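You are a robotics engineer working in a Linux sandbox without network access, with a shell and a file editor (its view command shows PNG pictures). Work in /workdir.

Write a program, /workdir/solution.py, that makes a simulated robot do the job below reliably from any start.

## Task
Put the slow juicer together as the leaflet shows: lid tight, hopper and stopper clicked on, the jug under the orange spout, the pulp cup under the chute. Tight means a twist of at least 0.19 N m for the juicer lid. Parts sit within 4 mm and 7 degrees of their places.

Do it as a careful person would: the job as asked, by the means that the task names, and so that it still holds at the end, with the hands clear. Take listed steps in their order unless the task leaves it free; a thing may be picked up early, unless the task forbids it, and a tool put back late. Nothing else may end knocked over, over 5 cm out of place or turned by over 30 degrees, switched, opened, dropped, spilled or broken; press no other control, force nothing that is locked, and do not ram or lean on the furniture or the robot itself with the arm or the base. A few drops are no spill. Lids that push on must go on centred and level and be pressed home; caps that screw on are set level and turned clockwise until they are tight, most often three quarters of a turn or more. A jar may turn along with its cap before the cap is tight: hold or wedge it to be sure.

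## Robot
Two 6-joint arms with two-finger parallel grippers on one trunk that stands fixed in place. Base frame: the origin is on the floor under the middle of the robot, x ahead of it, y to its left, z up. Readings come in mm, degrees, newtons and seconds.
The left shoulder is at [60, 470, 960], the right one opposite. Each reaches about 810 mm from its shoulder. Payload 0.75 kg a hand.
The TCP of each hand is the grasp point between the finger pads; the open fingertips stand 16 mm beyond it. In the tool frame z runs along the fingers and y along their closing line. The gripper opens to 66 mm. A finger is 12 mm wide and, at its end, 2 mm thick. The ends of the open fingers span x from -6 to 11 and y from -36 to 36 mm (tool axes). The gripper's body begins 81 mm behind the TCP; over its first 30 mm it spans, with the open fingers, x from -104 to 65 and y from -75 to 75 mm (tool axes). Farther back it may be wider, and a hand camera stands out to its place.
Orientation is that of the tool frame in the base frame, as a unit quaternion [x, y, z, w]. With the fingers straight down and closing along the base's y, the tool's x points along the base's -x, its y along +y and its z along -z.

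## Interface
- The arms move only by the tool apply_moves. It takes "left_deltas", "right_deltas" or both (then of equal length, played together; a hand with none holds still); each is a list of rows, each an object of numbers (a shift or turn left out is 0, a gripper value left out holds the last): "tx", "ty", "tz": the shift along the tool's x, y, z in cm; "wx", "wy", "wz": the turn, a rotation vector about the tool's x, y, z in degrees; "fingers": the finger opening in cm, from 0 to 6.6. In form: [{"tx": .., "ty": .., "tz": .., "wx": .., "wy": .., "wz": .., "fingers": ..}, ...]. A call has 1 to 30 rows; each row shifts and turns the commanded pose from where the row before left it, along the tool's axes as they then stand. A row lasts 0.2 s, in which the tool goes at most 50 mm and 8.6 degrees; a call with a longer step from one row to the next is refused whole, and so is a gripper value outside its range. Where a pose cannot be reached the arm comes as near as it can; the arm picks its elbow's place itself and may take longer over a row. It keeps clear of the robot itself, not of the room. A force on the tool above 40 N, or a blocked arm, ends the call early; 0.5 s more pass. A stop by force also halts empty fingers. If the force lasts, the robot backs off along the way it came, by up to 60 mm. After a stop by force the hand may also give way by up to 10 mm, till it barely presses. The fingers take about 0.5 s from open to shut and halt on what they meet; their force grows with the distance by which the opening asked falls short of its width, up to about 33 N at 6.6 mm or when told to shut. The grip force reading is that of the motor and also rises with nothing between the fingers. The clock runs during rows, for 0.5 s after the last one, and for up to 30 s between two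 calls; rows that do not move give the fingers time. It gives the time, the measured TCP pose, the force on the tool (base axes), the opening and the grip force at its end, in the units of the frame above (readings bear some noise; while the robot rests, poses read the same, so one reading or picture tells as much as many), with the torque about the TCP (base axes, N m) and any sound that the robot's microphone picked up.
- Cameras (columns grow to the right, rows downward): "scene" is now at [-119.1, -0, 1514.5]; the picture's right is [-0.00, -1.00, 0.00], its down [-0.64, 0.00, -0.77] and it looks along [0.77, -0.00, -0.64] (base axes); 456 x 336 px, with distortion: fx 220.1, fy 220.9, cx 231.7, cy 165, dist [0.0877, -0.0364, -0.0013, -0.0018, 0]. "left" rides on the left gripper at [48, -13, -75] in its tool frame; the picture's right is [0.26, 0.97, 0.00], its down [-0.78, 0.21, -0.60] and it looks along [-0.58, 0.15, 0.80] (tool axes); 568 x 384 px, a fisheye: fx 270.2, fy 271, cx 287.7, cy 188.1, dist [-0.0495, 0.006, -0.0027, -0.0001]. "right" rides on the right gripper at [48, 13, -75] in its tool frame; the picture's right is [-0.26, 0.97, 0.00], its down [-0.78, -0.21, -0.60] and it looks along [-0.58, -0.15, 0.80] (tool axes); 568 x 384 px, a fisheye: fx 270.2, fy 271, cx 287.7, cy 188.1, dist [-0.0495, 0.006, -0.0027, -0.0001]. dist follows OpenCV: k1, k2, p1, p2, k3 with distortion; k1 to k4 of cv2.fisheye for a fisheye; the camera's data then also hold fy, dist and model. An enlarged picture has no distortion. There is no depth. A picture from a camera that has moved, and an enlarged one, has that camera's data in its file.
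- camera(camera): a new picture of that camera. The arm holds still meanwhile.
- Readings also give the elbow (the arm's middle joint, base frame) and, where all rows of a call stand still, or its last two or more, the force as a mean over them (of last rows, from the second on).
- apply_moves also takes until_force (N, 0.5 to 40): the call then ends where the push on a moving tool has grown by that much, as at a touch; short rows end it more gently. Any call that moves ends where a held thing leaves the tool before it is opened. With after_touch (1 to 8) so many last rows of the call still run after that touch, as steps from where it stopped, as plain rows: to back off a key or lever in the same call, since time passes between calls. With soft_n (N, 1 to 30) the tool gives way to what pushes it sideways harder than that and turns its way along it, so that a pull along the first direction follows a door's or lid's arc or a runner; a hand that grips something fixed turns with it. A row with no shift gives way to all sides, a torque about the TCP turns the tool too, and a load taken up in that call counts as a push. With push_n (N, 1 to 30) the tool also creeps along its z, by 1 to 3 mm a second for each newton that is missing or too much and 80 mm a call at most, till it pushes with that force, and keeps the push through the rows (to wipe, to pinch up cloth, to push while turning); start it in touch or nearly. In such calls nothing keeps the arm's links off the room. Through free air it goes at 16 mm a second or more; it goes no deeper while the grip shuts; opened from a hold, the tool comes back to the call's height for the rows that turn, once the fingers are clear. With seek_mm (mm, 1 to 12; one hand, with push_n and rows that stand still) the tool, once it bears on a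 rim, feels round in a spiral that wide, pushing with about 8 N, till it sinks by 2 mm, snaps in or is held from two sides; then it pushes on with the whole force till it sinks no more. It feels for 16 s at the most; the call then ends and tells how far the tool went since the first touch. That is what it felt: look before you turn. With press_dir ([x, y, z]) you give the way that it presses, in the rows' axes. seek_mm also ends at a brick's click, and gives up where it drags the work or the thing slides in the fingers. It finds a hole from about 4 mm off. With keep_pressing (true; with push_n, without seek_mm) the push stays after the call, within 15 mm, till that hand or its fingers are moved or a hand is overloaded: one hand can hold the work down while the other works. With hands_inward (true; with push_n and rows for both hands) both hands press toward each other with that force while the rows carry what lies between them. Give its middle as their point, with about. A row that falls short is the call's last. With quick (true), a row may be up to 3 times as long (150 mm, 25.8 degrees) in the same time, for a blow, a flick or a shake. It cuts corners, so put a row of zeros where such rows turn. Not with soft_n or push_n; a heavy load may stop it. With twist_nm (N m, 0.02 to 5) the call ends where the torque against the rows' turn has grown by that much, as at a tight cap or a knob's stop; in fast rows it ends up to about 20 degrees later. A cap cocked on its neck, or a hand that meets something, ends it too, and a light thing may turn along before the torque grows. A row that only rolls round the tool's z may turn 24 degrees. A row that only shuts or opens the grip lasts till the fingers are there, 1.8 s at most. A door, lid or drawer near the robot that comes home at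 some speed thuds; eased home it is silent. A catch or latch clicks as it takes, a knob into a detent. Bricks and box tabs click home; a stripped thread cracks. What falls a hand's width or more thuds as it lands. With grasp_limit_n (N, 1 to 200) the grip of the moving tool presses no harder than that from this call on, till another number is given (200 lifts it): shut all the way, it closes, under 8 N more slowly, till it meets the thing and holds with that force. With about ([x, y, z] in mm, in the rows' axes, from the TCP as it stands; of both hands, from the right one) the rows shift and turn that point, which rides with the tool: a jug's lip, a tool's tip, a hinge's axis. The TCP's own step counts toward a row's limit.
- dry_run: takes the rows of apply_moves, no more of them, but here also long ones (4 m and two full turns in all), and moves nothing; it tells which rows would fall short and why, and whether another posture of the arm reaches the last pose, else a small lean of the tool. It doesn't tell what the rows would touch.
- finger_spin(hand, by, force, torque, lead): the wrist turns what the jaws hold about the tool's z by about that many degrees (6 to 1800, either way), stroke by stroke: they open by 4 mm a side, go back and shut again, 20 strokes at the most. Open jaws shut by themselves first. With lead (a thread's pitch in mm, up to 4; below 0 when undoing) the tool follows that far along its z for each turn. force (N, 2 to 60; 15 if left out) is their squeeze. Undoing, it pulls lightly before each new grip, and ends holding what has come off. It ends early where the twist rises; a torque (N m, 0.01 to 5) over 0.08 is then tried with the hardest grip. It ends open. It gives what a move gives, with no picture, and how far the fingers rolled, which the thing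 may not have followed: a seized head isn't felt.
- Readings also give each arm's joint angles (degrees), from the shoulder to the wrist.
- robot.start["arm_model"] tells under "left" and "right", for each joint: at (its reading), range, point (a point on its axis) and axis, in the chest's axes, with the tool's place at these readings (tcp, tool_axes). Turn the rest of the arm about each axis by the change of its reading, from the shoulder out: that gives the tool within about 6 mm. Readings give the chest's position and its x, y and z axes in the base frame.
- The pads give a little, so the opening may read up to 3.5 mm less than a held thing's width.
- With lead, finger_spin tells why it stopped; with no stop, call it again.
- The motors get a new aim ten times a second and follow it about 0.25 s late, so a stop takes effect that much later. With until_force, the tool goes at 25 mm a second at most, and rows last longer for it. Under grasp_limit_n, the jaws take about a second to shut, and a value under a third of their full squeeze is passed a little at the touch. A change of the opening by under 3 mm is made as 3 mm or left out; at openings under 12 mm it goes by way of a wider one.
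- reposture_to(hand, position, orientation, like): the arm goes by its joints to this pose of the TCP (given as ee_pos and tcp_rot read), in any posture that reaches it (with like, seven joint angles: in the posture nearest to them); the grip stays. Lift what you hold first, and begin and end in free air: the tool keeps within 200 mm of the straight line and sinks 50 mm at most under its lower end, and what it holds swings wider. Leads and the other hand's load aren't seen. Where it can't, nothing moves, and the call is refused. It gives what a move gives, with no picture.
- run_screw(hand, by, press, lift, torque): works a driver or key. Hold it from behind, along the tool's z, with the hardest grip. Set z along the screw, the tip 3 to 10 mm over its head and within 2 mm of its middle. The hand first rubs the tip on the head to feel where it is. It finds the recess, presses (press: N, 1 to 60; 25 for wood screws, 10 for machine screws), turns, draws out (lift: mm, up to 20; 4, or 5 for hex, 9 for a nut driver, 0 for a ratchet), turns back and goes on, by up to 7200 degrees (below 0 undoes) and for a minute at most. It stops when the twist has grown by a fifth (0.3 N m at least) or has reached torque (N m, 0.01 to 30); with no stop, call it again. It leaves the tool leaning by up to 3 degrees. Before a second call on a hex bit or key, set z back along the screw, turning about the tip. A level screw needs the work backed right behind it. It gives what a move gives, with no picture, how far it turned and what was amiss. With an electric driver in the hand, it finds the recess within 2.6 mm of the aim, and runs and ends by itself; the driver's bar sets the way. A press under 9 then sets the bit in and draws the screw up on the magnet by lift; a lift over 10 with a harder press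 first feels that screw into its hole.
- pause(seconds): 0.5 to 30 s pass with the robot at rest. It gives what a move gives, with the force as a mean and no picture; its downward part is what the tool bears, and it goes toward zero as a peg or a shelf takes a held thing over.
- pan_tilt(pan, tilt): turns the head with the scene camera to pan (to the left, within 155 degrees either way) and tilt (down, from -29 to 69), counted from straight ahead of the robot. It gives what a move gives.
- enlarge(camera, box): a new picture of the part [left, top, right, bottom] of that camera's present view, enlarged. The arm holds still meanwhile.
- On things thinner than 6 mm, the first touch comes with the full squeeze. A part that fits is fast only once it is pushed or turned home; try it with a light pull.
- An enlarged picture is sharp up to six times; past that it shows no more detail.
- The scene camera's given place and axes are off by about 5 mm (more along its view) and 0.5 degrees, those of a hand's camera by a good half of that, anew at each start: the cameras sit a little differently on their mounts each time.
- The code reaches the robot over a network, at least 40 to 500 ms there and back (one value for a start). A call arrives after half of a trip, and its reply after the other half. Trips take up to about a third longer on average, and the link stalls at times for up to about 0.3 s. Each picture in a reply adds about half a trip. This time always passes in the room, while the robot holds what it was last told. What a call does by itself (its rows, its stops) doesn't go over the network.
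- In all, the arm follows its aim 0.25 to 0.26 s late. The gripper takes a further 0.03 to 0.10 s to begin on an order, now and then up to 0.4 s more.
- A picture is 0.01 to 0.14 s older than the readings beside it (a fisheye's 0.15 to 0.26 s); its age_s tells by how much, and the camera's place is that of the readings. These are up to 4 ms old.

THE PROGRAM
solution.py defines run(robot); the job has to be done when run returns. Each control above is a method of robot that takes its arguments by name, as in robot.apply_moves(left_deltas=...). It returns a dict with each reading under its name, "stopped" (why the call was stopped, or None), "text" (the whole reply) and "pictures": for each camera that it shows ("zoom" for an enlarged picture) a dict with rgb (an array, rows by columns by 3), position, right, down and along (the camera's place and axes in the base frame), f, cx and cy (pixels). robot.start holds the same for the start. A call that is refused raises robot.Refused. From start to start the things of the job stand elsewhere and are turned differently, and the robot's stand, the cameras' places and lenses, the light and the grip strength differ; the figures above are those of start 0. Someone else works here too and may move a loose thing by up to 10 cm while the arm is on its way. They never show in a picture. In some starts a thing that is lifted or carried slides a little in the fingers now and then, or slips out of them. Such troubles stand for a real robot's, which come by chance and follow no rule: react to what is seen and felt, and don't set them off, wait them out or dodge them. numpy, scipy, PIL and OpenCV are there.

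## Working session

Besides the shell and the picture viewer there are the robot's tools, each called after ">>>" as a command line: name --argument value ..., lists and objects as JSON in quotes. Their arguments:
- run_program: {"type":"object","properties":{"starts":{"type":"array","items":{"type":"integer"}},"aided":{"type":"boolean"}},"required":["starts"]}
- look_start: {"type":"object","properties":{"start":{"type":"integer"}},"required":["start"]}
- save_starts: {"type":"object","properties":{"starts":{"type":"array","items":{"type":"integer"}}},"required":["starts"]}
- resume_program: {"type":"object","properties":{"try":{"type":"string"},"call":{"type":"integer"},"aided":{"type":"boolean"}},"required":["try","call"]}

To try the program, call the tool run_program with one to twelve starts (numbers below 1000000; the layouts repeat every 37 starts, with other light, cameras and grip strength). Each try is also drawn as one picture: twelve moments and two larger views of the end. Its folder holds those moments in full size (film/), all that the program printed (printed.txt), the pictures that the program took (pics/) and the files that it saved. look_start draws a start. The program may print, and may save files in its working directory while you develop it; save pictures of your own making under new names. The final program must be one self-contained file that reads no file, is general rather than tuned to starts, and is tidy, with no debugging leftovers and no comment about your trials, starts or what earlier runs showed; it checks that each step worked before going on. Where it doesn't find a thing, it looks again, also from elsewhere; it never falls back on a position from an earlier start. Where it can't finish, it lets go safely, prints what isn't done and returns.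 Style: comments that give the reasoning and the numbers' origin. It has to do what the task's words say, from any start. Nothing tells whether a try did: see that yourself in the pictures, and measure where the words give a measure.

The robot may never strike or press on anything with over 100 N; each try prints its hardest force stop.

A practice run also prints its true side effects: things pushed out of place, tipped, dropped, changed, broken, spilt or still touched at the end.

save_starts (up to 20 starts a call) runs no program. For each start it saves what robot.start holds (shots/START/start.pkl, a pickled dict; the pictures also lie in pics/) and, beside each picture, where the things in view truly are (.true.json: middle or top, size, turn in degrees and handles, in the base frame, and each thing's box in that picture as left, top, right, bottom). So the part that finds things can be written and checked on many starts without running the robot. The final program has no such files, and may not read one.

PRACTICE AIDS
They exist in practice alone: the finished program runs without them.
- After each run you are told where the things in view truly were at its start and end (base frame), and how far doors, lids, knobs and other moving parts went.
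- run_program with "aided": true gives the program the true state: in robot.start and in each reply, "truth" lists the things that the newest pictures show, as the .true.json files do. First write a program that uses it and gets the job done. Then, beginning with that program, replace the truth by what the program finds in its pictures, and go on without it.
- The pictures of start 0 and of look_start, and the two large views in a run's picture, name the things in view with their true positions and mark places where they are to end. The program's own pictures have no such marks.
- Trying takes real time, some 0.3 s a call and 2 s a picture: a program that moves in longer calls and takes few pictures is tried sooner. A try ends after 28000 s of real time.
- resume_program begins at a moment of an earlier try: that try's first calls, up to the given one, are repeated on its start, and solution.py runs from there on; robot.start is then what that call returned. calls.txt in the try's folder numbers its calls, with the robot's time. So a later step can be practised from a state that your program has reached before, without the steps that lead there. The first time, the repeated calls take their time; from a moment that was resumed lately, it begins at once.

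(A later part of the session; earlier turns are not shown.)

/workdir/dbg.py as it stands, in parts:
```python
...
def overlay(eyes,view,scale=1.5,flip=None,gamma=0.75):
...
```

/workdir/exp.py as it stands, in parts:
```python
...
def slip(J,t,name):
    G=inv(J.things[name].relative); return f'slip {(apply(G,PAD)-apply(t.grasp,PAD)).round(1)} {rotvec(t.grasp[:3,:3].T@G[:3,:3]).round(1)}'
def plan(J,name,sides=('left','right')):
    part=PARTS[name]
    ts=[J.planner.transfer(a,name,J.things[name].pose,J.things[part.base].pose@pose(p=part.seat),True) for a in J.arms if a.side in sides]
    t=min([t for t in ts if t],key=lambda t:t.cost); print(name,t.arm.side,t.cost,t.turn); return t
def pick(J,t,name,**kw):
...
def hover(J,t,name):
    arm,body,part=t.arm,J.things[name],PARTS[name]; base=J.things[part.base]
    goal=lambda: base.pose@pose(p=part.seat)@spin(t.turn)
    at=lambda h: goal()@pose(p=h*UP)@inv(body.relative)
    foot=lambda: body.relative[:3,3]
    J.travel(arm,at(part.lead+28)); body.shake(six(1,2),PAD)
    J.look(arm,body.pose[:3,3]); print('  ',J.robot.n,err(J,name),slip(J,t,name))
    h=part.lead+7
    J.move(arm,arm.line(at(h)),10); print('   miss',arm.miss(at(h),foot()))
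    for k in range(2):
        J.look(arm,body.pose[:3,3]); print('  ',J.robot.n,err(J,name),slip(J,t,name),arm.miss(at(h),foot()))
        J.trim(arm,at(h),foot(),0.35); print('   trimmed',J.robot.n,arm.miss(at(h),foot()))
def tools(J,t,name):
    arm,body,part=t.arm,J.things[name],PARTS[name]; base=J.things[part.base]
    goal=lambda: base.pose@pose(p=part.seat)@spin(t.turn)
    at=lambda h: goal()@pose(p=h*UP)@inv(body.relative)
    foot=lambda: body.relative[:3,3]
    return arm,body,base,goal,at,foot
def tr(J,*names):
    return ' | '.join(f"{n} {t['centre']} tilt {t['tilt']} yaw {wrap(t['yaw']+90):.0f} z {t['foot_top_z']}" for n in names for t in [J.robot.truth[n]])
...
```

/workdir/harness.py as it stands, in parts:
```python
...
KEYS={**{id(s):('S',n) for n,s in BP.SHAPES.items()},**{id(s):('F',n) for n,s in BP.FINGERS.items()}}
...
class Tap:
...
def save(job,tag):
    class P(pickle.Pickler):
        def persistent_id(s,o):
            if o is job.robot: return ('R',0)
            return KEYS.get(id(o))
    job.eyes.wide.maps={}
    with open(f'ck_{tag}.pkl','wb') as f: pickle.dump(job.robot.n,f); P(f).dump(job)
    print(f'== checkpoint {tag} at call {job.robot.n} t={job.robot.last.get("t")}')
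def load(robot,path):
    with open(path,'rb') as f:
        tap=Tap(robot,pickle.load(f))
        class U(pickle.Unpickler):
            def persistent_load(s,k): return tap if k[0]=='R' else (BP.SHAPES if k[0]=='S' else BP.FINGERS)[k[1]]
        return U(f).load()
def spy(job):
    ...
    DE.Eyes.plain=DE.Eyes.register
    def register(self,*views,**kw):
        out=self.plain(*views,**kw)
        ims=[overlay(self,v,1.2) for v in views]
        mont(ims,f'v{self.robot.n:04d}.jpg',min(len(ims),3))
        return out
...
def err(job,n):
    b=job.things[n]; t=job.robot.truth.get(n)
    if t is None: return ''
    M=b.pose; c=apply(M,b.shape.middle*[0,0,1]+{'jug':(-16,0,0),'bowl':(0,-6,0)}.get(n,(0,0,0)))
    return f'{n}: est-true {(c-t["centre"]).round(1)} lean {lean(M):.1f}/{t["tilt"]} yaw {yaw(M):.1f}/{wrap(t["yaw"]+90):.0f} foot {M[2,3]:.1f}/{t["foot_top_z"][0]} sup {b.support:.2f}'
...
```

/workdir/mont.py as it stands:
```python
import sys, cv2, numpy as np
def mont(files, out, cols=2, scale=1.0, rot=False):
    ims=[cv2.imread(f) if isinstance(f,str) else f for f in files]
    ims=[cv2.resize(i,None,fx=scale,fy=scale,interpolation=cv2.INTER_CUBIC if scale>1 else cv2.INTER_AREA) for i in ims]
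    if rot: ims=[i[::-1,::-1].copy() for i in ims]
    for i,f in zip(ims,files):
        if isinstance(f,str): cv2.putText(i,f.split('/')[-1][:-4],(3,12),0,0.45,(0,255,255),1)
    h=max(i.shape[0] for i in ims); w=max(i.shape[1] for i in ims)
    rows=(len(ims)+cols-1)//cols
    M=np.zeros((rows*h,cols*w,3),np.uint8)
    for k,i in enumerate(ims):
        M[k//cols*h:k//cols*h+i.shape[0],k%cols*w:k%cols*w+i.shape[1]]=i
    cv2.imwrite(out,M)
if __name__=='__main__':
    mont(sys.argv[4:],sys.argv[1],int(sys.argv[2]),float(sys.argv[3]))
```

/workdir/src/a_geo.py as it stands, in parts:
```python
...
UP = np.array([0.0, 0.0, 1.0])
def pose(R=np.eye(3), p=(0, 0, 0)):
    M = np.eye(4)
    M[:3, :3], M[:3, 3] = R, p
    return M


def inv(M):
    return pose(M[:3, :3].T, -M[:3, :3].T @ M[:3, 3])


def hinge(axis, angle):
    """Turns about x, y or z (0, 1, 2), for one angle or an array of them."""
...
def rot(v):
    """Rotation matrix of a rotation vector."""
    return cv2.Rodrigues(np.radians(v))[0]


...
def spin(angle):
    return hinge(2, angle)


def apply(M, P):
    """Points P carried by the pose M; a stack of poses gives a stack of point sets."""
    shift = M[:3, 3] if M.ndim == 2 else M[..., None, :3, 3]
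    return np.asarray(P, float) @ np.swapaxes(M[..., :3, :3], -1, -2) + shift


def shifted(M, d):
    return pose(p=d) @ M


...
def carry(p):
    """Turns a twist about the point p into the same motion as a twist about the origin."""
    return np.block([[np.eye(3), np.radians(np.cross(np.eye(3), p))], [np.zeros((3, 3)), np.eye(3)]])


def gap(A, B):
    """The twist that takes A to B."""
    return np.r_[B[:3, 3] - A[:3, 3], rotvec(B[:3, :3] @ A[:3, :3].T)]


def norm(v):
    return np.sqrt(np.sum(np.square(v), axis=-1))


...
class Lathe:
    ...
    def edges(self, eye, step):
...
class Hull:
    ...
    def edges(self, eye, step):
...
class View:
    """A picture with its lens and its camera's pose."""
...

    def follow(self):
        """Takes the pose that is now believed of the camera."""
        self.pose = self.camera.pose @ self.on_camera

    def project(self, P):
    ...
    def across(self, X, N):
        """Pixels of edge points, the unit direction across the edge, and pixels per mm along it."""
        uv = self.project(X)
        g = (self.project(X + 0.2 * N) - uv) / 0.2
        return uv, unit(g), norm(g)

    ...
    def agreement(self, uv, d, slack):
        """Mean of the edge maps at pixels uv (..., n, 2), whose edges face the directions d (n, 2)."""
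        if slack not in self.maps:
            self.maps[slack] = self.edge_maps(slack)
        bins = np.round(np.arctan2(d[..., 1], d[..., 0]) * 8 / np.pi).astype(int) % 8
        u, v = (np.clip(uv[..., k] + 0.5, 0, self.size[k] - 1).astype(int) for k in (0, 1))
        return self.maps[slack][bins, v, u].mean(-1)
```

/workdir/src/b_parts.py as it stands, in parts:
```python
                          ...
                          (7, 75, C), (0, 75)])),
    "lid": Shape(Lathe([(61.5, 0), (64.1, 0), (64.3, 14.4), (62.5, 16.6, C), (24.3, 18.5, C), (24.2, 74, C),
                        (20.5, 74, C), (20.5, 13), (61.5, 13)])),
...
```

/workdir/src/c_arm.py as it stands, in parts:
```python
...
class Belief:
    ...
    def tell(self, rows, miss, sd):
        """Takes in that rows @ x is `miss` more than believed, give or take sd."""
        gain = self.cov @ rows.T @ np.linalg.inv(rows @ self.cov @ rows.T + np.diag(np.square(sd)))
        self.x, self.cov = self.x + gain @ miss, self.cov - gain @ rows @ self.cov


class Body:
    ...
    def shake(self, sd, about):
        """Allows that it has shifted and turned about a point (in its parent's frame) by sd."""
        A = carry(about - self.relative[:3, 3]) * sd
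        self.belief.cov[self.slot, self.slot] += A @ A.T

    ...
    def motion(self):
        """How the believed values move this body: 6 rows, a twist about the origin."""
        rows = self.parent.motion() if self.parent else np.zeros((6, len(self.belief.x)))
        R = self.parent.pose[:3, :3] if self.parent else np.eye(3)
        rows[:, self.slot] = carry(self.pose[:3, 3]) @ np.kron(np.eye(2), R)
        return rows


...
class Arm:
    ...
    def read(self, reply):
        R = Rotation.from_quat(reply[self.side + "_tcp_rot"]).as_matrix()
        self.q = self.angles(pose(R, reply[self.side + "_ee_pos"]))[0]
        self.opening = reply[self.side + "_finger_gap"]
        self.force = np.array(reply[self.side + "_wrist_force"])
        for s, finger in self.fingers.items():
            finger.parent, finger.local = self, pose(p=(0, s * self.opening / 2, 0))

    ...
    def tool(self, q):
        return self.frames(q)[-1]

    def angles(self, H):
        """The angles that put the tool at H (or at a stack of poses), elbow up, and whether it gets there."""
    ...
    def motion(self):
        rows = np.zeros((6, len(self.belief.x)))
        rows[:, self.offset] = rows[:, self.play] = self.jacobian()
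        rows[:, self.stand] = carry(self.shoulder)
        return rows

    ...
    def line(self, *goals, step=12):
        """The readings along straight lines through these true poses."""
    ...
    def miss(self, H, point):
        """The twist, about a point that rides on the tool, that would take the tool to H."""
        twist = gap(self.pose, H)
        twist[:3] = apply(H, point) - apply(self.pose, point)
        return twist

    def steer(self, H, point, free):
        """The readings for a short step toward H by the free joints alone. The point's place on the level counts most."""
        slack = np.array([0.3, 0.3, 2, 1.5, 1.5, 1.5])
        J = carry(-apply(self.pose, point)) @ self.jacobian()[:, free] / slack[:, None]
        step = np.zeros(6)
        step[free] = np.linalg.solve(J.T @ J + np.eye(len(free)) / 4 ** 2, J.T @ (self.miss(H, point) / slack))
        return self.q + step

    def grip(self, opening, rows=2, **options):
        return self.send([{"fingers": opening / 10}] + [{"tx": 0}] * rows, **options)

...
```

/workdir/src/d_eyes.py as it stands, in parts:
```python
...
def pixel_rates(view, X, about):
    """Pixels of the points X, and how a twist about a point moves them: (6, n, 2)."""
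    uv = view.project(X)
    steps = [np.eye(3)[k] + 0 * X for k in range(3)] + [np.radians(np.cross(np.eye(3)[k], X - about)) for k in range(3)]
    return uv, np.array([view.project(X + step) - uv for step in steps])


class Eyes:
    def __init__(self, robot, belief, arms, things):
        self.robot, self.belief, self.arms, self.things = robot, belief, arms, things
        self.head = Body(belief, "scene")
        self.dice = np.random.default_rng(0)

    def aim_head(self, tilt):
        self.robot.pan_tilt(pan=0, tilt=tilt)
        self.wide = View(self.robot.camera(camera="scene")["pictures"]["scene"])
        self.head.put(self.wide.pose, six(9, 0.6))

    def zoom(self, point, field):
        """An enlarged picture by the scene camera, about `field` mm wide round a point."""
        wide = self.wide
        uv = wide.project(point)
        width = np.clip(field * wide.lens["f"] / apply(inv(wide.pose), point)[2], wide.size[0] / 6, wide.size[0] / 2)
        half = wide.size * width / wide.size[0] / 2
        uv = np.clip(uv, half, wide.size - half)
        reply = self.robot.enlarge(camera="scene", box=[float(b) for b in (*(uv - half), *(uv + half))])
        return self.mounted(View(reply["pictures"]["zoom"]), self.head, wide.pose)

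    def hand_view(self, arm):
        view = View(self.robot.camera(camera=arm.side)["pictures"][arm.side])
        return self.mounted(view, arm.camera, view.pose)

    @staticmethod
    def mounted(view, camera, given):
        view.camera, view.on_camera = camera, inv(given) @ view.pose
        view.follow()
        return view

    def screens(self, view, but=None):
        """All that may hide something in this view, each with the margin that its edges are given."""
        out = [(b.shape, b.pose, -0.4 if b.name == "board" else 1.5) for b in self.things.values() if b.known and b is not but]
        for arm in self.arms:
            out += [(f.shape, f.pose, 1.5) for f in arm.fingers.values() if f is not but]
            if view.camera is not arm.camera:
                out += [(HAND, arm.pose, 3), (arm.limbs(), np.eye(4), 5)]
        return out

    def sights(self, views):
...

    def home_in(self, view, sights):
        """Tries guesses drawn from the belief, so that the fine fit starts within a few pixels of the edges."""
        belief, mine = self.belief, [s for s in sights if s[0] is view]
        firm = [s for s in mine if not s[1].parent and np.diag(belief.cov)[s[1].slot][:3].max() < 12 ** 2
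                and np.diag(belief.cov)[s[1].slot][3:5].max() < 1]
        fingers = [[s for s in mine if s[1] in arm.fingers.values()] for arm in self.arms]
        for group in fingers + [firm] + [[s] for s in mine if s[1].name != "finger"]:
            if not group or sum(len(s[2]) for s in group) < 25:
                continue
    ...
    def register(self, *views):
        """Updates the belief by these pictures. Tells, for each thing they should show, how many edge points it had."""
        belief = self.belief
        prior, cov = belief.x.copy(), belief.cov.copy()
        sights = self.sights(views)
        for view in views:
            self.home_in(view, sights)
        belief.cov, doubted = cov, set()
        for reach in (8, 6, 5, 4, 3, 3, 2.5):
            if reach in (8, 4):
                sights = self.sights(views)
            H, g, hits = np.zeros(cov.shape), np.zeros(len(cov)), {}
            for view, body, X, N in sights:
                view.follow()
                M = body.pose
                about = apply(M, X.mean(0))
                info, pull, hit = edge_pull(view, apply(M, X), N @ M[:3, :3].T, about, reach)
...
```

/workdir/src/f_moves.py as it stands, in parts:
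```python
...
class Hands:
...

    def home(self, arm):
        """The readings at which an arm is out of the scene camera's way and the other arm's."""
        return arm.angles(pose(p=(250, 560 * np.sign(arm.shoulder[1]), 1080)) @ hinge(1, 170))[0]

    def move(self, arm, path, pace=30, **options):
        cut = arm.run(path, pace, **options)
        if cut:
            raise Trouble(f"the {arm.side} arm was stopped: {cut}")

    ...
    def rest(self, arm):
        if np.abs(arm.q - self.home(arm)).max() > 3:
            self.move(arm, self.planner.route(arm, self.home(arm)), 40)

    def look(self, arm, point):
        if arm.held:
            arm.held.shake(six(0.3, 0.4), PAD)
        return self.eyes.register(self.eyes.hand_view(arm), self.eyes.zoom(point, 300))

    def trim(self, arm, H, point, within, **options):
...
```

>>> resume_program --try "009_start1" --call 300 --aided true

```text
start 1: the program ran to its end; ended at 484 s after 48 calls; force stops 0; side effects: none; picture: runs/015_start1/film.png
truly, at the start (base frame, mm): juice jug middle [420.0, -268.0, 803.0], turned -113.0 degrees; froth sieve middle [424.0, -51.0, 772.0], turned 87.0 degrees; pulp cup middle [391.0, 450.0, 807.0], turned -90.0 degrees; juicer bowl middle [604.0, 119.0, 796.0], turned -90.0 degrees; wiper cage middle [604.0, 315.0, 788.0], turned -90.0 degrees; juicer strainer middle [604.0, 455.0, 791.0], turned -90.0 degrees; juicer auger middle [486.0, 490.0, 794.0], turned 32.0 degrees; juicer pusher middle [402.0, 366.0, 807.0], turned 73.0 degrees; spout stopper middle [376.0, 533.0, 759.0], turned 28.0 degrees; juicer lid middle [604.0, -95.0, 794.0], turned -90.0 degrees; juicer hopper middle [569.0, -258.0, 782.0], turned 144.0 degrees; juicer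 motor middle [421.0, 120.0, 838.0], turned -90.0 degrees; long bamboo board middle [506.0, 120.0, 751.0], turned -90.0 degrees
truly, at the end (base frame, mm): juice jug middle [420.0, -268.0, 803.0], turned -113.0 degrees; froth sieve middle [424.0, -51.0, 772.0], turned 87.0 degrees; pulp cup middle [445.0, 412.0, 807.0], turned -100.0 degrees; juicer bowl middle [422.0, 114.0, 921.0], turned -91.0 degrees; wiper cage middle [422.0, 121.0, 921.0], turned -91.0 degrees; juicer strainer middle [420.0, 119.0, 924.0], turned -146.0 degrees; juicer auger middle [422.0, 120.0, 929.0], turned -30.0 degrees; juicer pusher middle [402.0, 366.0, 807.0], turned 73.0 degrees; spout stopper middle [376.0, 533.0, 759.0], turned 28.0 degrees; juicer lid middle [426.0, 118.0, 993.0], turned -106.0 degrees; juicer hopper middle [569.0, -258.0, 782.0], turned 144.0 degrees; juicer motor middle [421.0, 120.0, 838.0], turned -90.0 degrees; long bamboo board middle [506.0, 120.0, 751.0], turned -90.0 degrees
88.2/787.0 sup 0.83 slip [ 0.5  0.1 -0.4] [-0.2 -1.   0.2] gap 48.8 grip 32.9 F [ 6.5  3.  -8.1] q [ 24.   62.5  53.1  59.3  42.9 -86.5]
   319 lid: est-true [ -2.3   1.2 -14.8] lean 3.1/1 yaw -15.3/-16 foot 977.2/991.0 sup 0.59 slip [ 0.4  0.2 -0.4] [-0.2 -1.1  0.1]
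   miss [-1.18  1.29  2.16  0.4   0.05  0.29]
   322 lid: est-true [ -2.    1.8 -13.2] lean 0.3/2 yaw -16.0/-16 foot 974.8/985.0 sup 0.60 slip [ 0.4  0.2 -0.4] [-0.2 -1.1  0.1] [-1.28  0.36  1.87  0.38  0.07  0.41]
   trimmed 326 [-0.87  1.58  0.47  0.34 -0.16  0.31]
   328 lid: est-true [ -2.2   1.9 -13.9] lean 0.3/2 yaw -15.9/-16 foot 976.1/987.0 sup 0.61 slip [ 0.4  0.3 -0.4] [-0.2 -1.1  0.1] [-0.99  1.28  0.53  0.32 -0.08  0.38]
   trimmed 332 [-0.87  0.85 -1.33  0.14  0.24 -0.04]
== checkpoint hover at call 332 t=465.6
   down 15 [-0.59  2.58  2.79  1.63 -0.75  0.16] [-4.9 -9.1 -2.1]
   335 slip [ 0.4  0.2 -0.4] [-0.2 -1.2  0.1] [ 0.47 -2.18 11.9  -1.74  0.73 -0.15] lid [424.0, 116.0, 1010.0] tilt 1 yaw -16 z [971.0, 1048.0] | bowl [422.0, 114.0, 921.0] tilt 0 yaw -1 z [882.0, 960.0] | motor [421.0, 120.0, 838.0] tilt 0 yaw 0 z [757.0, 919.0]
   down 8 [-1.36  0.43 -1.02  1.47 -0.58  0.22] [-3.  -5.3  1.1]
   338 slip [ 0.5  0.2 -0.3] [-0.2 -1.2  0.2] [ 0.95 -0.56  8.05 -1.66  0.52 -0.16] lid [425.0, 118.0, 1006.0] tilt 1 yaw -16 z [968.0, 1045.0] | bowl [422.0, 114.0, 921.0] tilt 0 yaw -1 z [882.0, 960.0] | motor [421.0, 120.0, 838.0] tilt 0 yaw 0 z [757.0, 919.0]
   down 3 [-1.11  0.34  1.06  2.07 -0.76  0.2 ] [ -8.5 -15.3  -4.9]
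   341 slip [ 0.5  0.2 -0.3] [-0.2 -1.2  0.2] [ 1.2  -0.37  1.9  -2.12  0.7  -0.22] lid [425.0, 118.0, 1001.0] tilt 1 yaw -16 z [963.0, 1040.0] | bowl [422.0, 114.0, 921.0] tilt 0 yaw -1 z [882.0, 960.0] | motor [421.0, 120.0, 838.0] tilt 0 yaw 0 z [757.0, 919.0]
   down 0 [-1.04  0.17 -1.28  2.2  -0.78  0.1 ] [-1.5 -3.9  0.4]
   344 slip [ 0.5  0.2 -0.3] [-0.2 -1.2  0.1] [ 1.05 -0.04  1.37 -2.22  0.75 -0.1 ] lid [425.0, 119.0, 1000.0] tilt 1 yaw -16 z [962.0, 1038.0] | bowl [422.0, 114.0, 921.0] tilt 0 yaw -1 z [882.0, 960.0] | motor [421.0, 120.0, 838.0] tilt 0 yaw 0 z [757.0, 919.0]
== checkpoint set at call 344 t=477.4
   348 lid: est-true [-1.6  1.2 -9.5] lean 3.4/4 yaw -15.7/-16 foot 946.6/952.0 sup 0.53 [ 0.56 -0.22 -1.06 -0.77  3.18 -0.16] lid [426.0, 118.0, 993.0] tilt 4 yaw -16 z [952.0, 1035.0] | bowl [422.0, 114.0, 921.0] tilt 0 yaw -1 z [882.0, 960.0] | motor [421.0, 120.0, 838.0] tilt 0 yaw 0 z [757.0, 919.0]
== checkpoint end at call 348 t=483.2
```

```bash
cd /workdir && cat runs/015_start1/printed.txt | cut -c1-350 | head -17
```

```text
lid right 2.487577483808062 -15
   305 lid: est-true [ 0.  -0.6 -0.1] lean 0.2/0 yaw -0.0/0 foot 756.9/757.0 sup 0.87
   miss [-1.58  0.35  1.97  0.37  0.3  -0.26]
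   308 lid: est-true [-0.  -0.6 -0.1] lean 0.2/0 yaw -0.1/0 foot 756.9/757.0 sup 0.86
   miss [0.96 1.05 2.08 0.3  0.02 0.  ]
   trimmed [-0.28 -0.24 -0.16 -1.42  0.31 -0.18]
   shut gap 48.8 grip 33.2 F [-7.  -3.1  3.9] q [ 23.9  65.8  53.4  63.7  41.  -92.6]
   316 lid: est-true [-0.7 -0.9  0.2] lean 0.5/1 yaw -0.2/0 foot 788.2/787.0 sup 0.83 slip [ 0.5  0.1 -0.4] [-0.2 -1.   0.2] gap 48.8 grip 32.9 F [ 6.5  3.  -8.1] q [ 24.   62.5  53.1  59.3  42.9 -86.5]
   319 lid: est-true [ -2.3   1.2 -14.8] lean 3.1/1 yaw -15.3/-16 foot 977.2/991.0 sup 0.59 slip [ 0.4  0.2 -0.4] [-0.2 -1.1  0.1]
   miss [-1.18  1.29  2.16  0.4   0.05  0.29]
   322 lid: est-true [ -2.    1.8 -13.2] lean 0.3/2 yaw -16.0/-16 foot 974.8/985.0 sup 0.60 slip [ 0.4  0.2 -0.4] [-0.2 -1.1  0.1] [-1.28  0.36  1.87  0.38  0.07  0.41]
   trimmed 326 [-0.87  1.58  0.47  0.34 -0.16  0.31]
   328 lid: est-true [ -2.2   1.9 -13.9] lean 0.3/2 yaw -15.9/-16 foot 976.1/987.0 sup 0.61 slip [ 0.4  0.3 -0.4] [-0.2 -1.1  0.1] [-0.99  1.28  0.53  0.32 -0.08  0.38]
   trimmed 332 [-0.87  0.85 -1.33  0.14  0.24 -0.04]
== checkpoint hover at call 332 t=465.6
   down 15 [-0.59  2.58  2.79  1.63 -0.75  0.16] [-4.9 -9.1 -2.1]
   335 slip [ 0.4  0.2 -0.4] [-0.2 -1.2  0.1] [ 0.47 -2.18 11.9  -1.74  0.73 -0.15] lid [424.0, 116.0, 1010.0] tilt 1 yaw -16 z [971.0, 1048.0] | bowl [422.0, 114.0, 921.0] tilt 0 yaw -1 z [882.0, 960.0] | motor [421.0, 120.0, 838.0] tilt 0 yaw 0 z [757.0, 919.0]
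```

```bash
cd /workdir && python3 mont.py tmp/a.png 1 1.0 runs/015_start1/v0316.jpg runs/015_start1/v0319.jpg runs/015_start1/v0348.jpg
```

```text
(no output)
```

View /workdir/tmp/a.png

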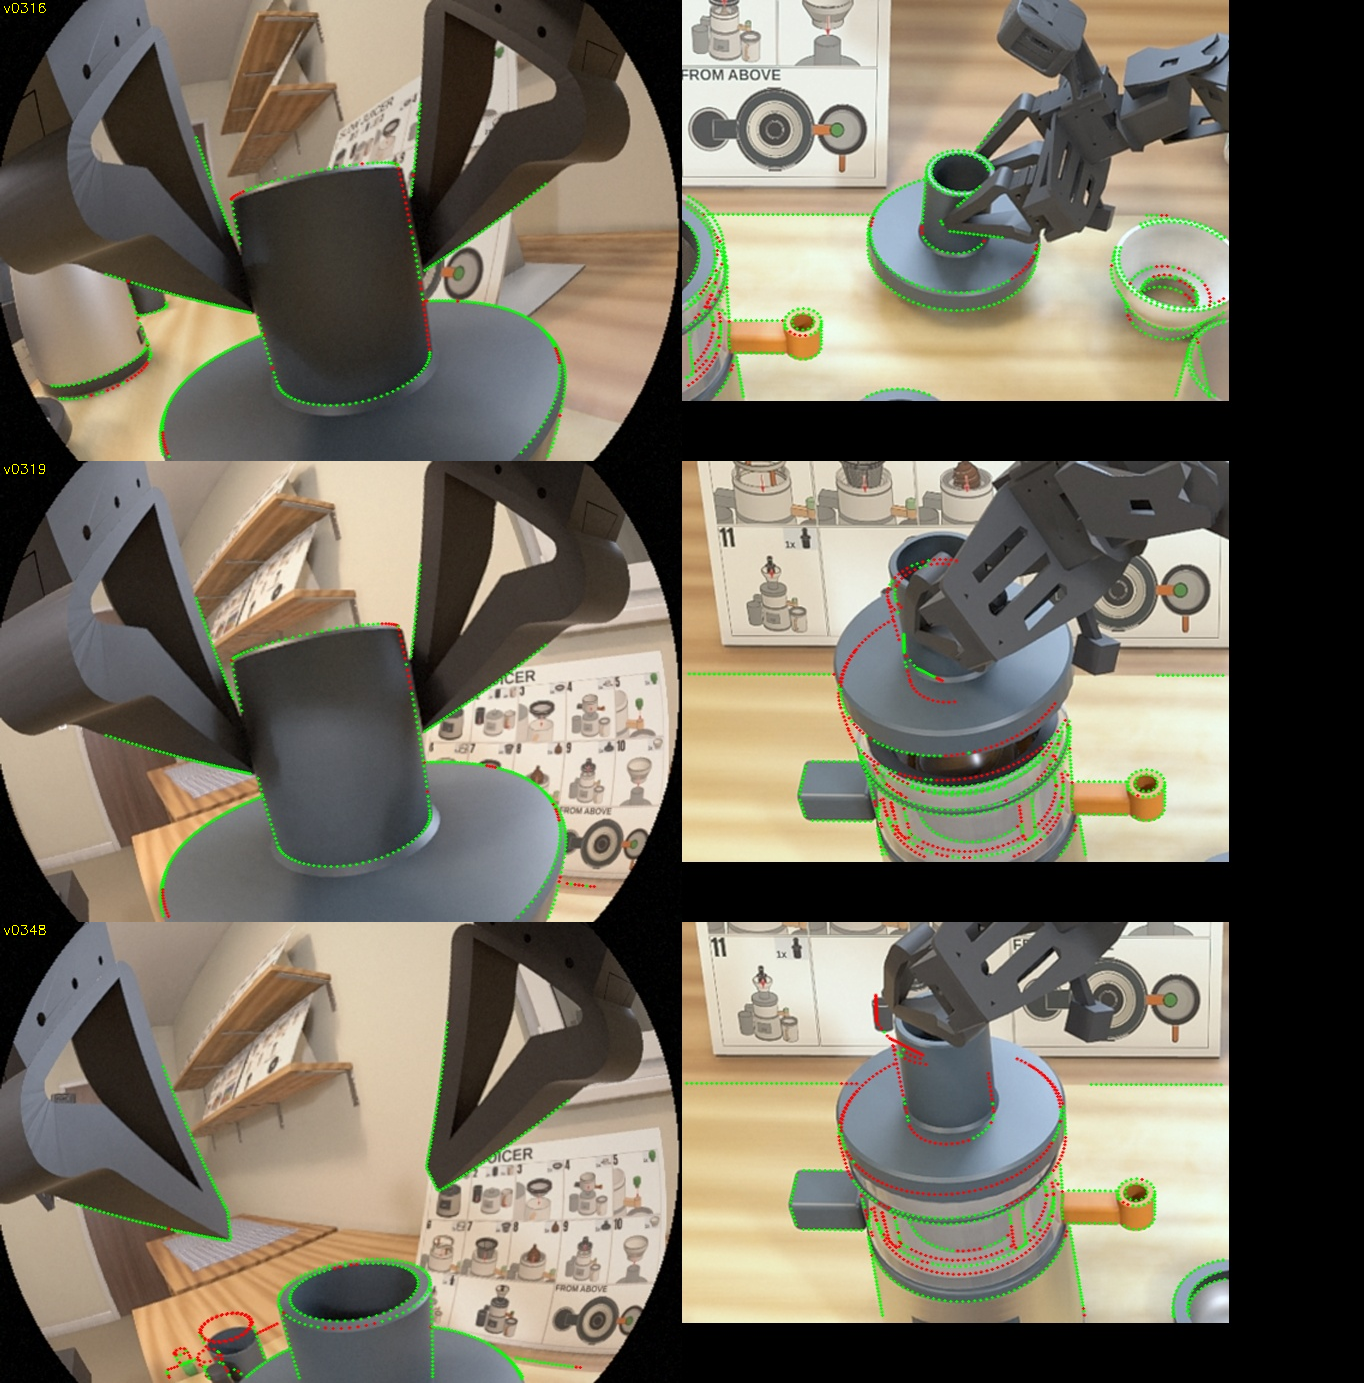

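```bash
cd /workdir && python3 - <<'E'
s=open('src/d_eyes.py').read()
a=s.index('    def aim_head('); b=s.index('    def screens(')
s=s[:a]+'''    def aim_head(self, tilt):
        self.robot.pan_tilt(pan=0, tilt=tilt)
        self.head.put(self.picture(self.head).pose, six(9, 0.6))

    def picture(self, camera):
        view = View(self.robot.camera(camera=camera.name)["pictures"][camera.name])
        self.wide[camera.name] = view.mount(camera, view.pose)
        return view

    def zoom(self, camera, point, field):
        """An enlarged picture, about `field` mm wide round a point."""
        wide, arm = self.wide[camera.name], camera.parent
        wide.follow()
        width = np.clip(field * wide.lens["f"] / norm(point - wide.pose[:3, 3]), wide.size[0] / 6, wide.size[0] / 2)
        half = width / 2 * (np.ones(2) if arm else wide.size / wide.size[0])
        uv = np.clip(wide.project(point), half, wide.size - half)
        reply = self.robot.enlarge(camera=camera.name, box=[float(b) for b in (*(uv - half), *(uv + half))])
        return View(reply["pictures"]["zoom"]).mount(camera, arm.tool(arm.q) @ camera.local if arm else camera.local)

'''+s[b:]
s=s.replace('''        self.dice = np''','''        self.wide = {arm.side: View(robot.start["pictures"][arm.side]) for arm in arms}
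        for arm in arms:
            self.wide[arm.side].mount(arm.camera, self.wide[arm.side].pose)
        self.dice = np''')
s=s.replace("            view.follow()\n            fingers = [f for arm in self.arms if view.camera in (arm.camera, self.head) for f in arm.fingers.values()]\n            for body in fingers + [b for b in self.things.values() if b.known]:",
"            view.follow()\n            for body in [f for arm in self.arms for f in arm.fingers.values()] + [b for b in self.things.values() if b.known]:")
a=s.index('    def home_in('); b=s.index('    def register(')
s=s[:a]+'''    def leeway(self, group):
        """How far these sights of one view may be off together: rows and spread of their twist, and the sd in pixels."""
        view, lead = max(group, key=lambda s: len(s[2]))[:2]
        view.follow()
        about = apply(lead.pose, lead.shape.middle)
        rows = carry(-about) @ (lead.motion() - view.camera.motion())
        value, axes = np.linalg.eigh(rows @ self.belief.cov @ rows.T)
        spread = axes * np.sqrt(np.maximum(value, 0))
        X = np.vstack([apply(b.pose, X) for _, b, X, _ in group])
        N = np.vstack([N @ b.pose[:3, :3].T for _, b, _, N in group])
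        X, N = X[::len(X) // 350 + 1], N[::len(X) // 350 + 1]
        d = view.across(X, N)[1]
        sd = np.median(norm(np.einsum("knc,nc,kj->nj", pixel_rates(view, X, about)[1], d, spread)))
        return X, d, about, rows, spread, sd

    def home_in(self, view, sights):
        """Tries guesses drawn from the belief, so that the fine fit starts within a few pixels of the edges.

        Things that can only be off together are tried together, and those with the most edges first.
        """
        mine, variance = sorted((s for s in sights if s[0] is view), key=lambda s: -len(s[2])), np.diag(self.belief.cov)
        own = [s for s in mine if s[1].name == "finger" and s[1].parent is view.camera.parent]
        hands = [[s for s in mine if s[1].parent is arm] for arm in self.arms if arm is not view.camera.parent]
        firm = [s for s in mine if s[1].parent not in self.arms and np.all(variance[s[1].slot][:5] < [150, 150, 150, 1, 1])]
        for group in [own, firm, *hands] + [[s] for s in mine if s[1].name != "finger"]:
            points = sum(len(s[2]) for s in group)
            if points < 25:
                continue
            X, d, about, rows, spread, sd = self.leeway(group)
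            if sd < 2.5 or (group is not own and points < 8 * sd and all(s[1].name == "finger" for s in group)):
                continue
            centre = np.zeros(6)
            for count, share in ((int(np.clip(100 * sd ** 2, 1000, 6000)), 1.4), (600, 0.3), (300, 0.1)):
                twist = spread @ centre
                uv, rates = pixel_rates(view, about + twist[:3] + (X - about) @ rot(twist[3:]).T, about + twist[:3])
                draws = np.vstack([np.zeros(6), share * self.dice.standard_normal((count, 6))])
                shifts = ((draws @ spread.T) @ rates.reshape(6, -1)).reshape(len(draws), -1, 2)
                score = view.agreement(uv + shifts, d, 4 if sd * share > 4 else 2)
                centre = centre + draws[np.argmax(score - 0.004 * norm(centre + draws) ** 2)]
            self.belief.tell(rows, spread @ centre, six(0.7, 0.3))

'''+s[b:]
s=s.replace('''        belief.cov, doubted = cov, set()
''','''        vague = {sight[:2] for sight in sights if self.leeway([sight])[-1] > 4}
        belief.cov, doubted = cov, set()
''').replace("                sights = self.sights(views)\n            H,","                sights = [sight for sight in self.sights(views) if sight[:2] not in vague]\n            H,")
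open('src/d_eyes.py','w').write(s)
s=open('src/a_geo.py').read()
s=s.replace('''    def follow(self):''','''    def mount(self, camera, given):
        """Ties the view to a camera's body; `given` is where the robot reckoned that camera to be."""
        self.camera, self.on_camera = camera, inv(given) @ self.pose
        return self

    def follow(self):''')
open('src/a_geo.py','w').write(s)
s=open('src/f_moves.py').read()
a=s.index('    def home('); b=s.index('    def move(')
s=s[:a]+'''    def home(self, arm):
        """The readings at which an arm is out of the way and its camera has the juicer in view from the side."""
        side = np.sign(arm.shoulder[1])
        return arm.angles(pose(p=(310, 500 * side, 1060)) @ spin(-68 * side) @ hinge(1, 142))[0]

'''+s[b:]
s=s.replace('''    def look(self, arm, point):
        if arm.held:
            arm.held.shake(six(0.3, 0.4), PAD)
        return self.eyes.register(self.eyes.hand_view(arm), self.eyes.zoom(point, 300))
''','''    def look(self, arm, point, aside=False):
        """Looks at a place with the hand's camera and the head's and, if asked, with the idle hand's from the side."""
        if arm.held:
            arm.held.shake(six(0.3, 0.4), PAD)
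        views = [self.eyes.picture(arm.camera), self.eyes.zoom(self.eyes.head, point, 260)]
        views += [self.eyes.zoom(other.camera, point, 260) for other in self.arms if aside and other is not arm]
        return self.eyes.register(*views)
''')
open('src/f_moves.py','w').write(s)
s=open('harness.py').read()
s=s.replace("    job.eyes.wide.maps={}\n","")
s=s.replace('''        out=self.plain(*views,**kw)
''','''        if os.environ.get('KEEP','1')=='1': keep(job,views)
        out=self.plain(*views,**kw)
''')
s=s.replace("def load(robot,path):",'''def keep(job,views):
    class P(pickle.Pickler):
        def persistent_id(s,o):
            if o is job.robot: return ('R',0)
            if isinstance(o,View): 
                return ('V',o.lens,o.pose,o.on_camera,o.camera.name if o.camera else None) if o in views else ('V',{**o.lens,'rgb':np.zeros_like(o.lens['rgb'][...,:1],shape=(1,1,3)),'size':o.size},o.pose,o.on_camera,o.camera.name if o.camera else None)
            return KEYS.get(id(o))
    with open(f'look{job.robot.n:04d}.pkl','wb') as f: P(f).dump((job,views,job.robot.truth))
def fetch(path):
    made=[]
    class U(pickle.Unpickler):
        def persistent_load(s,k):
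            if k[0]=='V':
                v=View(k[1]); v.pose,v.on_camera=k[2],k[3]; v.size=k[1].get('size',v.size); made.append((v,k[4])); return v
            return None if k[0]=='R' else (BP.SHAPES if k[0]=='S' else BP.FINGERS)[k[1]]
    job,views,truth=U(open(path,'rb')).load()
    cams={'scene':job.eyes.head,**{a.side:a.camera for a in job.arms}}
    for v,c in made: v.camera=cams.get(c)
    class R: pass
    job.robot=R(); job.robot.truth=truth
    return job,views
def load(robot,path):''')
s=s.replace("overlay(self,v,1.2)","overlay(self,v,1.0)")
open('harness.py','w').write(s)
s=open('exp.py').read()
s=s.replace("J.look(arm,body.pose[:3,3])","J.look(arm,body.pose[:3,3],True)")
open('exp.py','w').write(s)
s=open('src/b_parts.py').read()
s=s.replace("(62.5, 16.6, C), (24.3, 18.5, C), (24.2, 74, C),","(62.5, 16.6, C), (27.5, 16.6), (24.3, 18.5, C), (24.2, 74, C),")
open('src/b_parts.py','w').write(s)
E
cat > solution.py <<'E'
import sys; sys.path.insert(0,'/workdir')
from exp import *
def run(robot):
    J=load(robot,'/workdir/runs/009_start1/ck_end.pkl'); spy(J)
    J.eyes.wide={'scene':J.eyes.wide.mount(J.eyes.head,J.eyes.wide.pose)}
    J.things['cup'].put(pose(p=(445,412,757)),six(1,.2))
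    for a in J.arms: J.rest(a); print(a.q)
    J.eyes.register(*[J.eyes.picture(a.camera) for a in J.arms]); save(J,'start')
    name='lid'; t=plan(J,name); pick(J,t,name); hover(J,t,name); J.t=t; save(J,'hover')
    arm,body,base,goal,at,foot=tools(J,t,name)
    for h in (15,8,3,0):
        J.move(arm,[arm.steer(at(h),foot(),[0,1,3,4,5])],4,touching=True); print('   down',h,arm.miss(at(h),foot()),arm.force)
        J.look(arm,body.pose[:3,3],True); print('  ',J.robot.n,slip(J,t,name),gap(goal(),body.pose),tr(J,'lid','bowl','motor'))
    save(J,'set')
    arm.grip(66,3); arm.held=None; body.put(body.pose,six(2,2))
    J.move(arm,arm.line(shifted(arm.pose,50*UP)),15)
    J.look(arm,body.pose[:3,3],True); print('  ',J.robot.n,err(J,name),gap(goal(),body.pose),tr(J,'lid','bowl','motor'))
    save(J,'end')
E
```

```text
(no output)
```

>>> resume_program --try "009_start1" --call 300 --aided true

```text
start 1: the program ran to its end; ended at 500 s after 58 calls; force stops 0; side effects: none; picture: runs/016_start1/film.png
truly, at the start (base frame, mm): juice jug middle [420.0, -268.0, 803.0], turned -113.0 degrees; froth sieve middle [424.0, -51.0, 772.0], turned 87.0 degrees; pulp cup middle [391.0, 450.0, 807.0], turned -90.0 degrees; juicer bowl middle [604.0, 119.0, 796.0], turned -90.0 degrees; wiper cage middle [604.0, 315.0, 788.0], turned -90.0 degrees; juicer strainer middle [604.0, 455.0, 791.0], turned -90.0 degrees; juicer auger middle [486.0, 490.0, 794.0], turned 32.0 degrees; juicer pusher middle [402.0, 366.0, 807.0], turned 73.0 degrees; spout stopper middle [376.0, 533.0, 759.0], turned 28.0 degrees; juicer lid middle [604.0, -95.0, 794.0], turned -90.0 degrees; juicer hopper middle [569.0, -258.0, 782.0], turned 144.0 degrees; juicer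 motor middle [421.0, 120.0, 838.0], turned -90.0 degrees; long bamboo board middle [506.0, 120.0, 751.0], turned -90.0 degrees
truly, at the end (base frame, mm): juice jug middle [420.0, -268.0, 803.0], turned -113.0 degrees; froth sieve middle [424.0, -51.0, 772.0], turned 87.0 degrees; pulp cup middle [445.0, 412.0, 807.0], turned -100.0 degrees; juicer bowl middle [422.0, 114.0, 921.0], turned -90.0 degrees; wiper cage middle [422.0, 120.0, 921.0], turned -91.0 degrees; juicer strainer middle [421.0, 119.0, 924.0], turned -145.0 degrees; juicer pusher middle [402.0, 366.0, 807.0], turned 73.0 degrees; spout stopper middle [376.0, 533.0, 759.0], turned 28.0 degrees; juicer lid middle [422.0, 120.0, 990.0], turned -105.0 degrees; juicer hopper middle [569.0, -258.0, 782.0], turned 144.0 degrees; juicer motor middle [421.0, 120.0, 838.0], turned -90.0 degrees; long bamboo board middle [506.0, 120.0, 751.0], turned -90.0 degrees
1 yaw 0.2/0 foot 786.8/785.0 sup 0.84 slip [ 0.4 -0.2 -0.3] [-0.3  0.4 -0.1] gap 48.8 grip 32.9 F [ 1.2  1.  -7.7] q [ 24.2  62.3  52.7  56.1  43.6 -83.9]
   322 lid: est-true [-0.9 -1.3  1.7] lean 0.3/0 yaw -15.8/-15 foot 997.7/996.0 sup 0.83 slip [ 0.5 -0.1 -0.2] [-0.3  0.3 -0.1]
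   miss [ 0.02  1.42  5.97  0.62 -0.02  0.09]
   326 lid: est-true [-0.4 -0.3  1.3] lean 0.7/1 yaw -15.7/-15 foot 970.3/968.0 sup 0.82 slip [ 0.5 -0.1 -0.2] [-0.3  0.2 -0.1] [ 0.12  1.69  6.34  0.65 -0.18  0.19]
   trimmed 330 [-0.94  0.62  6.76  0.37 -0.22 -0.09]
   333 lid: est-true [-0.2 -0.4  1. ] lean 0.4/0 yaw -15.5/-15 foot 970.0/968.0 sup 0.82 slip [ 0.5 -0.1 -0.2] [-0.3  0.3 -0.1] [-1.04  0.5   6.58  0.23 -0.23 -0.02]
   trimmed 337 [ 0.32  1.25  8.13  0.57 -0.33 -0.19]
== checkpoint hover at call 337 t=475.2
   down 15 [-0.35  0.17 -2.43  0.85 -0.05 -0.12] [-0.8 -1.8  1.5]
   341 slip [ 0.5 -0.1 -0.2] [-0.3  0.2 -0.1] [ 0.15 -0.14 17.7  -0.82  0.09  0.09] lid [422.0, 120.0, 1001.0] tilt 1 yaw -15 z [963.0, 1039.0] | bowl [422.0, 114.0, 921.0] tilt 0 yaw -1 z [882.0, 960.0] | motor [421.0, 120.0, 838.0] tilt 0 yaw 0 z [757.0, 919.0]
   down 8 [-1.25 -0.82 -3.86  0.85 -0.41  0.24] [-0.8 -2.1  2.4]
   345 slip [ 0.5 -0.2 -0.2] [-0.3  0.2 -0.1] [ 1.08  0.85 11.55 -0.84  0.45 -0.24] lid [423.0, 121.0, 995.0] tilt 1 yaw -15 z [957.0, 1034.0] | bowl [422.0, 114.0, 921.0] tilt 0 yaw -1 z [882.0, 960.0] | motor [421.0, 120.0, 838.0] tilt 0 yaw 0 z [757.0, 919.0]
   down 3 [ 0.15 -0.07 -4.31  1.28 -0.78  0.33] [2.  3.2 5.8]
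   349 slip [ 0.5 -0.2 -0.2] [-0.3  0.2 -0.2] [-0.16  0.18  7.54 -1.23  0.79 -0.32] lid [423.0, 121.0, 991.0] tilt 1 yaw -15 z [952.0, 1030.0] | bowl [422.0, 114.0, 921.0] tilt 0 yaw 0 z [882.0, 960.0] | motor [421.0, 120.0, 838.0] tilt 0 yaw 0 z [757.0, 919.0]
   down 0 [ 0.15 -0.23 -7.31  1.28 -0.76  0.22] [ -7.9 -12.   -0.8]
   353 slip [ 0.5 -0.2 -0.2] [-0.3  0.4 -0.2] [-0.1   0.33  7.38 -1.13  0.68 -0.24] lid [423.0, 121.0, 991.0] tilt 1 yaw -15 z [952.0, 1030.0] | bowl [422.0, 114.0, 921.0] tilt 0 yaw 0 z [882.0, 960.0] | motor [421.0, 120.0, 838.0] tilt 0 yaw 0 z [757.0, 919.0]
== checkpoint set at call 353 t=490.7
   358 lid: est-true [-2.1 -1.2  2.3] lean 0.1/0 yaw -15.8/-15 foot 955.3/953.0 sup 0.83 [-1.72 -0.34  7.75 -0.09 -0.11 -0.22] lid [422.0, 120.0, 990.0] tilt 0 yaw -15 z [953.0, 1027.0] | bowl [422.0, 114.0, 921.0] tilt 0 yaw 0 z [882.0, 960.0] | motor [421.0, 120.0, 838.0] tilt 0 yaw 0 z [757.0, 919.0]
== checkpoint end at call 358 t=498.4
```

```bash
cd /workdir && cat runs/016_start1/printed.txt | cut -c1-350 | head -19
```

```text
[ 36.18  -9.44 107.8  -37.55  91.53 106.22]
[ -35.8    -8.98  107.73   36.87   91.17 -106.35]
== checkpoint start at call 304 t=419.6
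lid right 2.464601559951229 -15
   308 lid: est-true [ 0.1 -0.6 -0.1] lean 0.2/0 yaw -0.0/0 foot 756.9/757.0 sup 0.86
   miss [ 0.11  1.33 -1.5   0.03  0.09 -0.06]
   311 lid: est-true [ 0.1 -0.6 -0.1] lean 0.2/0 yaw -0.1/0 foot 756.9/757.0 sup 0.84
   miss [ 1.01  2.01  1.68  0.34 -0.4  -0.11]
   trimmed [-0.7  -0.34 -0.33 -0.23  0.11 -0.03]
   shut gap 48.8 grip 33.3 F [-14.4  -6.7   3.2] q [ 24.2  65.6  52.9  60.7  41.1 -89.7]
   318 lid: est-true [-0.5 -0.7  0.8] lean 0.7/1 yaw 0.2/0 foot 786.8/785.0 sup 0.84 slip [ 0.4 -0.2 -0.3] [-0.3  0.4 -0.1] gap 48.8 grip 32.9 F [ 1.2  1.  -7.7] q [ 24.2  62.3  52.7  56.1  43.6 -83.9]
   322 lid: est-true [-0.9 -1.3  1.7] lean 0.3/0 yaw -15.8/-15 foot 997.7/996.0 sup 0.83 slip [ 0.5 -0.1 -0.2] [-0.3  0.3 -0.1]
   miss [ 0.02  1.42  5.97  0.62 -0.02  0.09]
   326 lid: est-true [-0.4 -0.3  1.3] lean 0.7/1 yaw -15.7/-15 foot 970.3/968.0 sup 0.82 slip [ 0.5 -0.1 -0.2] [-0.3  0.2 -0.1] [ 0.12  1.69  6.34  0.65 -0.18  0.19]
   trimmed 330 [-0.94  0.62  6.76  0.37 -0.22 -0.09]
   333 lid: est-true [-0.2 -0.4  1. ] lean 0.4/0 yaw -15.5/-15 foot 970.0/968.0 sup 0.82 slip [ 0.5 -0.1 -0.2] [-0.3  0.3 -0.1] [-1.04  0.5   6.58  0.23 -0.23 -0.02]
   trimmed 337 [ 0.32  1.25  8.13  0.57 -0.33 -0.19]
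== checkpoint hover at call 337 t=475.2
   down 15 [-0.35  0.17 -2.43  0.85 -0.05 -0.12] [-0.8 -1.8  1.5]
```

```bash
cd /workdir && python3 mont.py tmp/a.png 1 1.0 runs/016_start1/v0333.jpg runs/016_start1/v0358.jpg; python3 - <<'E'
import numpy as np
np.set_printoptions(precision=2,suppress=True,linewidth=200)
for l in open('/workdir/runs/016_start1/runs.txt'):
    w=l.split(); v=np.array(w[3:],float).reshape(6,6); q0,w0,goal,q,way,drag=v
    print(w[0],w[1][0],w[2],'want',goal-q0,'err',q-goal,'rev',(w0*way<0).astype(int),drag)
E
```

```text
301 l 0 want [ 79.1  -41.45  48.59 -40.13  13.84 101.44] err [ 0.95 -0.6   0.34 -0.72  0.33  0.52] rev [1 0 1 0 0 0] [0.13 1.04 0.36 0.11 0.08 0.07]
302 r 0 want [ -5.1   14.74   1.16  31.5    3.18 -75.82] err [-0.57 -0.14  0.26  0.04 -0.03 -0.64] rev [0 1 0 0 0 0] [0.12 0.71 0.41 0.19 0.28 0.19]
306 r 0 want [ 59.38  69.89 -56.78  18.82 -46.24  23.74] err [-0.01  0.48 -0.09 -0.42 -0.49  0.39] rev [1 0 1 0 1 1] [0.12 0.67 0.39 0.2  0.2  0.14]
309 r 0 want [ 0.51  2.07  2.47  4.21 -2.77 -5.58] err [-0.12 -0.3   0.28 -0.02  0.08 -0.14] rev [0 0 1 0 0 1] [0.12 0.69 0.33 0.2  0.21 0.13]
312 r 0 want [ 0.16  2.37 -0.64  1.61 -0.94 -2.13] err [-0.14 -0.01  0.12 -0.52  0.32  0.4 ] rev [0 0 1 0 0 0] [0.12 0.69 0.35 0.21 0.23 0.16]
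313 r 0 want [ 0.12  0.    0.    0.79 -0.41 -0.57] err [-0.07  0.07 -0.2  -0.24 -0.01  0.2 ] rev [0 0 0 0 0 0] [0.12 0.69 0.35 0.22 0.23 0.17]
314 r 0 want [ 0.05  0.    0.    0.02  0.23 -0.03] err [-0.01  0.06 -0.08  0.29 -0.07 -0.27] rev [0 0 0 0 1 0] [0.12 0.69 0.35 0.21 0.23 0.16]
316 r 0 want [ 0.   -4.64 -0.22 -4.21  2.54  5.91] err [ 0.05  1.29  0.1  -0.35 -0.06 -0.09] rev [0 1 0 1 0 1] [0.12 1.07 0.35 0.14 0.24 0.17]
319 r 0 want [ 34.56 -13.37 -16.19 -54.59  -0.61  83.59] err [ 0.19 -0.12  0.33 -0.76  0.27  0.37] rev [0 1 0 0 1 0] [0.12 1.07 0.39 0.08 0.27 0.16]
323 r 0 want [-0.16  0.02  4.14  0.6  -4.44 -0.7 ] err [ 0.06  0.15  0.58 -0.46 -0.2   0.24] rev [1 0 1 1 0 1] [0.12 1.07 0.28 0.08 0.25 0.19]
327 r 0 want [-0.03  0.    0.    0.42 -0.48 -0.28] err [-0.1   0.14  0.02  0.35 -0.29 -1.  ] rev [0 0 0 0 0 0] [0.12 1.07 0.28 0.06 0.23 0.11]
328 r 0 want [-0.06  0.    0.    0.4   0.27  0.3 ] err [-0.04  0.03 -0.04 -0.09 -0.11  0.01] rev [0 0 0 0 1 1] [0.12 1.07 0.28 0.07 0.23 0.1 ]
329 r 0 want [ 0.01  0.    0.    0.24  0.15 -0.07] err [-0.07 -0.06  0.06 -0.21  0.22 -0.15] rev [0 0 0 0 0 1] [0.12 1.07 0.28 0.07 0.19 0.1 ]
330 r 0 want [ 0.06  0.    0.    0.25 -0.29  0.1 ] err [ 0.05  0.09 -0.22 -0.6   0.27  0.4 ] rev [1 0 0 0 1 1] [0.12 1.07 0.28 0.07 0.19 0.07]
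334 r 0 want [ 0.03  0.    0.    0.29 -0.   -0.17] err [-0.05  0.02  0.06 -0.07 -0.07 -0.25] rev [0 0 0 0 0 1] [0.12 1.07 0.28 0.07 0.19 0.06]
335 r 0 want [0.   0.   0.   0.31 0.   0.03] err [ 0.    0.02 -0.1  -0.32  0.07 -0.02] rev [0 0 0 0 0 1] [0.12 1.07 0.28 0.07 0.19 0.06]
336 r 0 want [0.   0.   0.   0.3  0.02 0.05] err [ 0.05 -0.02  0.06 -0.51 -0.18  0.21] rev [0 0 0 0 0 0] [0.12 1.07 0.28 0.07 0.19 0.06]
337 r 0 want [-0.01  0.    0.    0.34  0.11 -0.05] err [ 0.05 -0.09  0.2  -0.31  0.21  0.09] rev [0 0 0 0 1 1] [0.12 1.07 0.28 0.07 0.17 0.06]
338 r 1 want [ 0.05  0.56  0.   -0.1  -0.35  0.2 ] err [ 0.1  -0.11 -0.19 -0.53  0.17  0.15] rev [0 0 0 1 1 1] [0.12 1.07 0.28 0.07 0.17 0.06]
342 r 1 want [-0.05  0.78  0.    0.24  0.02  0.07] err [ 0.01 -0.18 -0.06 -0.3  -0.37  0.36] rev [1 0 0 1 0 0] [0.12 1.07 0.28 0.07 0.17 0.06]
346 r 1 want [ 0.01  0.6   0.    0.16  0.39 -0.23] err [ 0.07 -0.43  0.23 -0.29 -0.24  0.49] rev [0 0 0 0 1 1] [0.12 1.07 0.28 0.07 0.17 0.06]
350 r 1 want [-0.04  0.6   0.    0.17  0.01 -0.38] err [ 0.03 -0.56 -0.05 -0.09  0.02  0.22] rev [0 0 0 0 0 0] [0.12 1.07 0.28 0.07 0.17 0.06]
355 r 0 want [ -0.     1.1  -11.55  -0.16  10.45   0.23] err [-0.08  0.02 -0.72  0.03  0.83 -0.47] rev [0 0 1 1 0 1] [0.12 1.07 0.2  0.07 0.09 0.06]
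```

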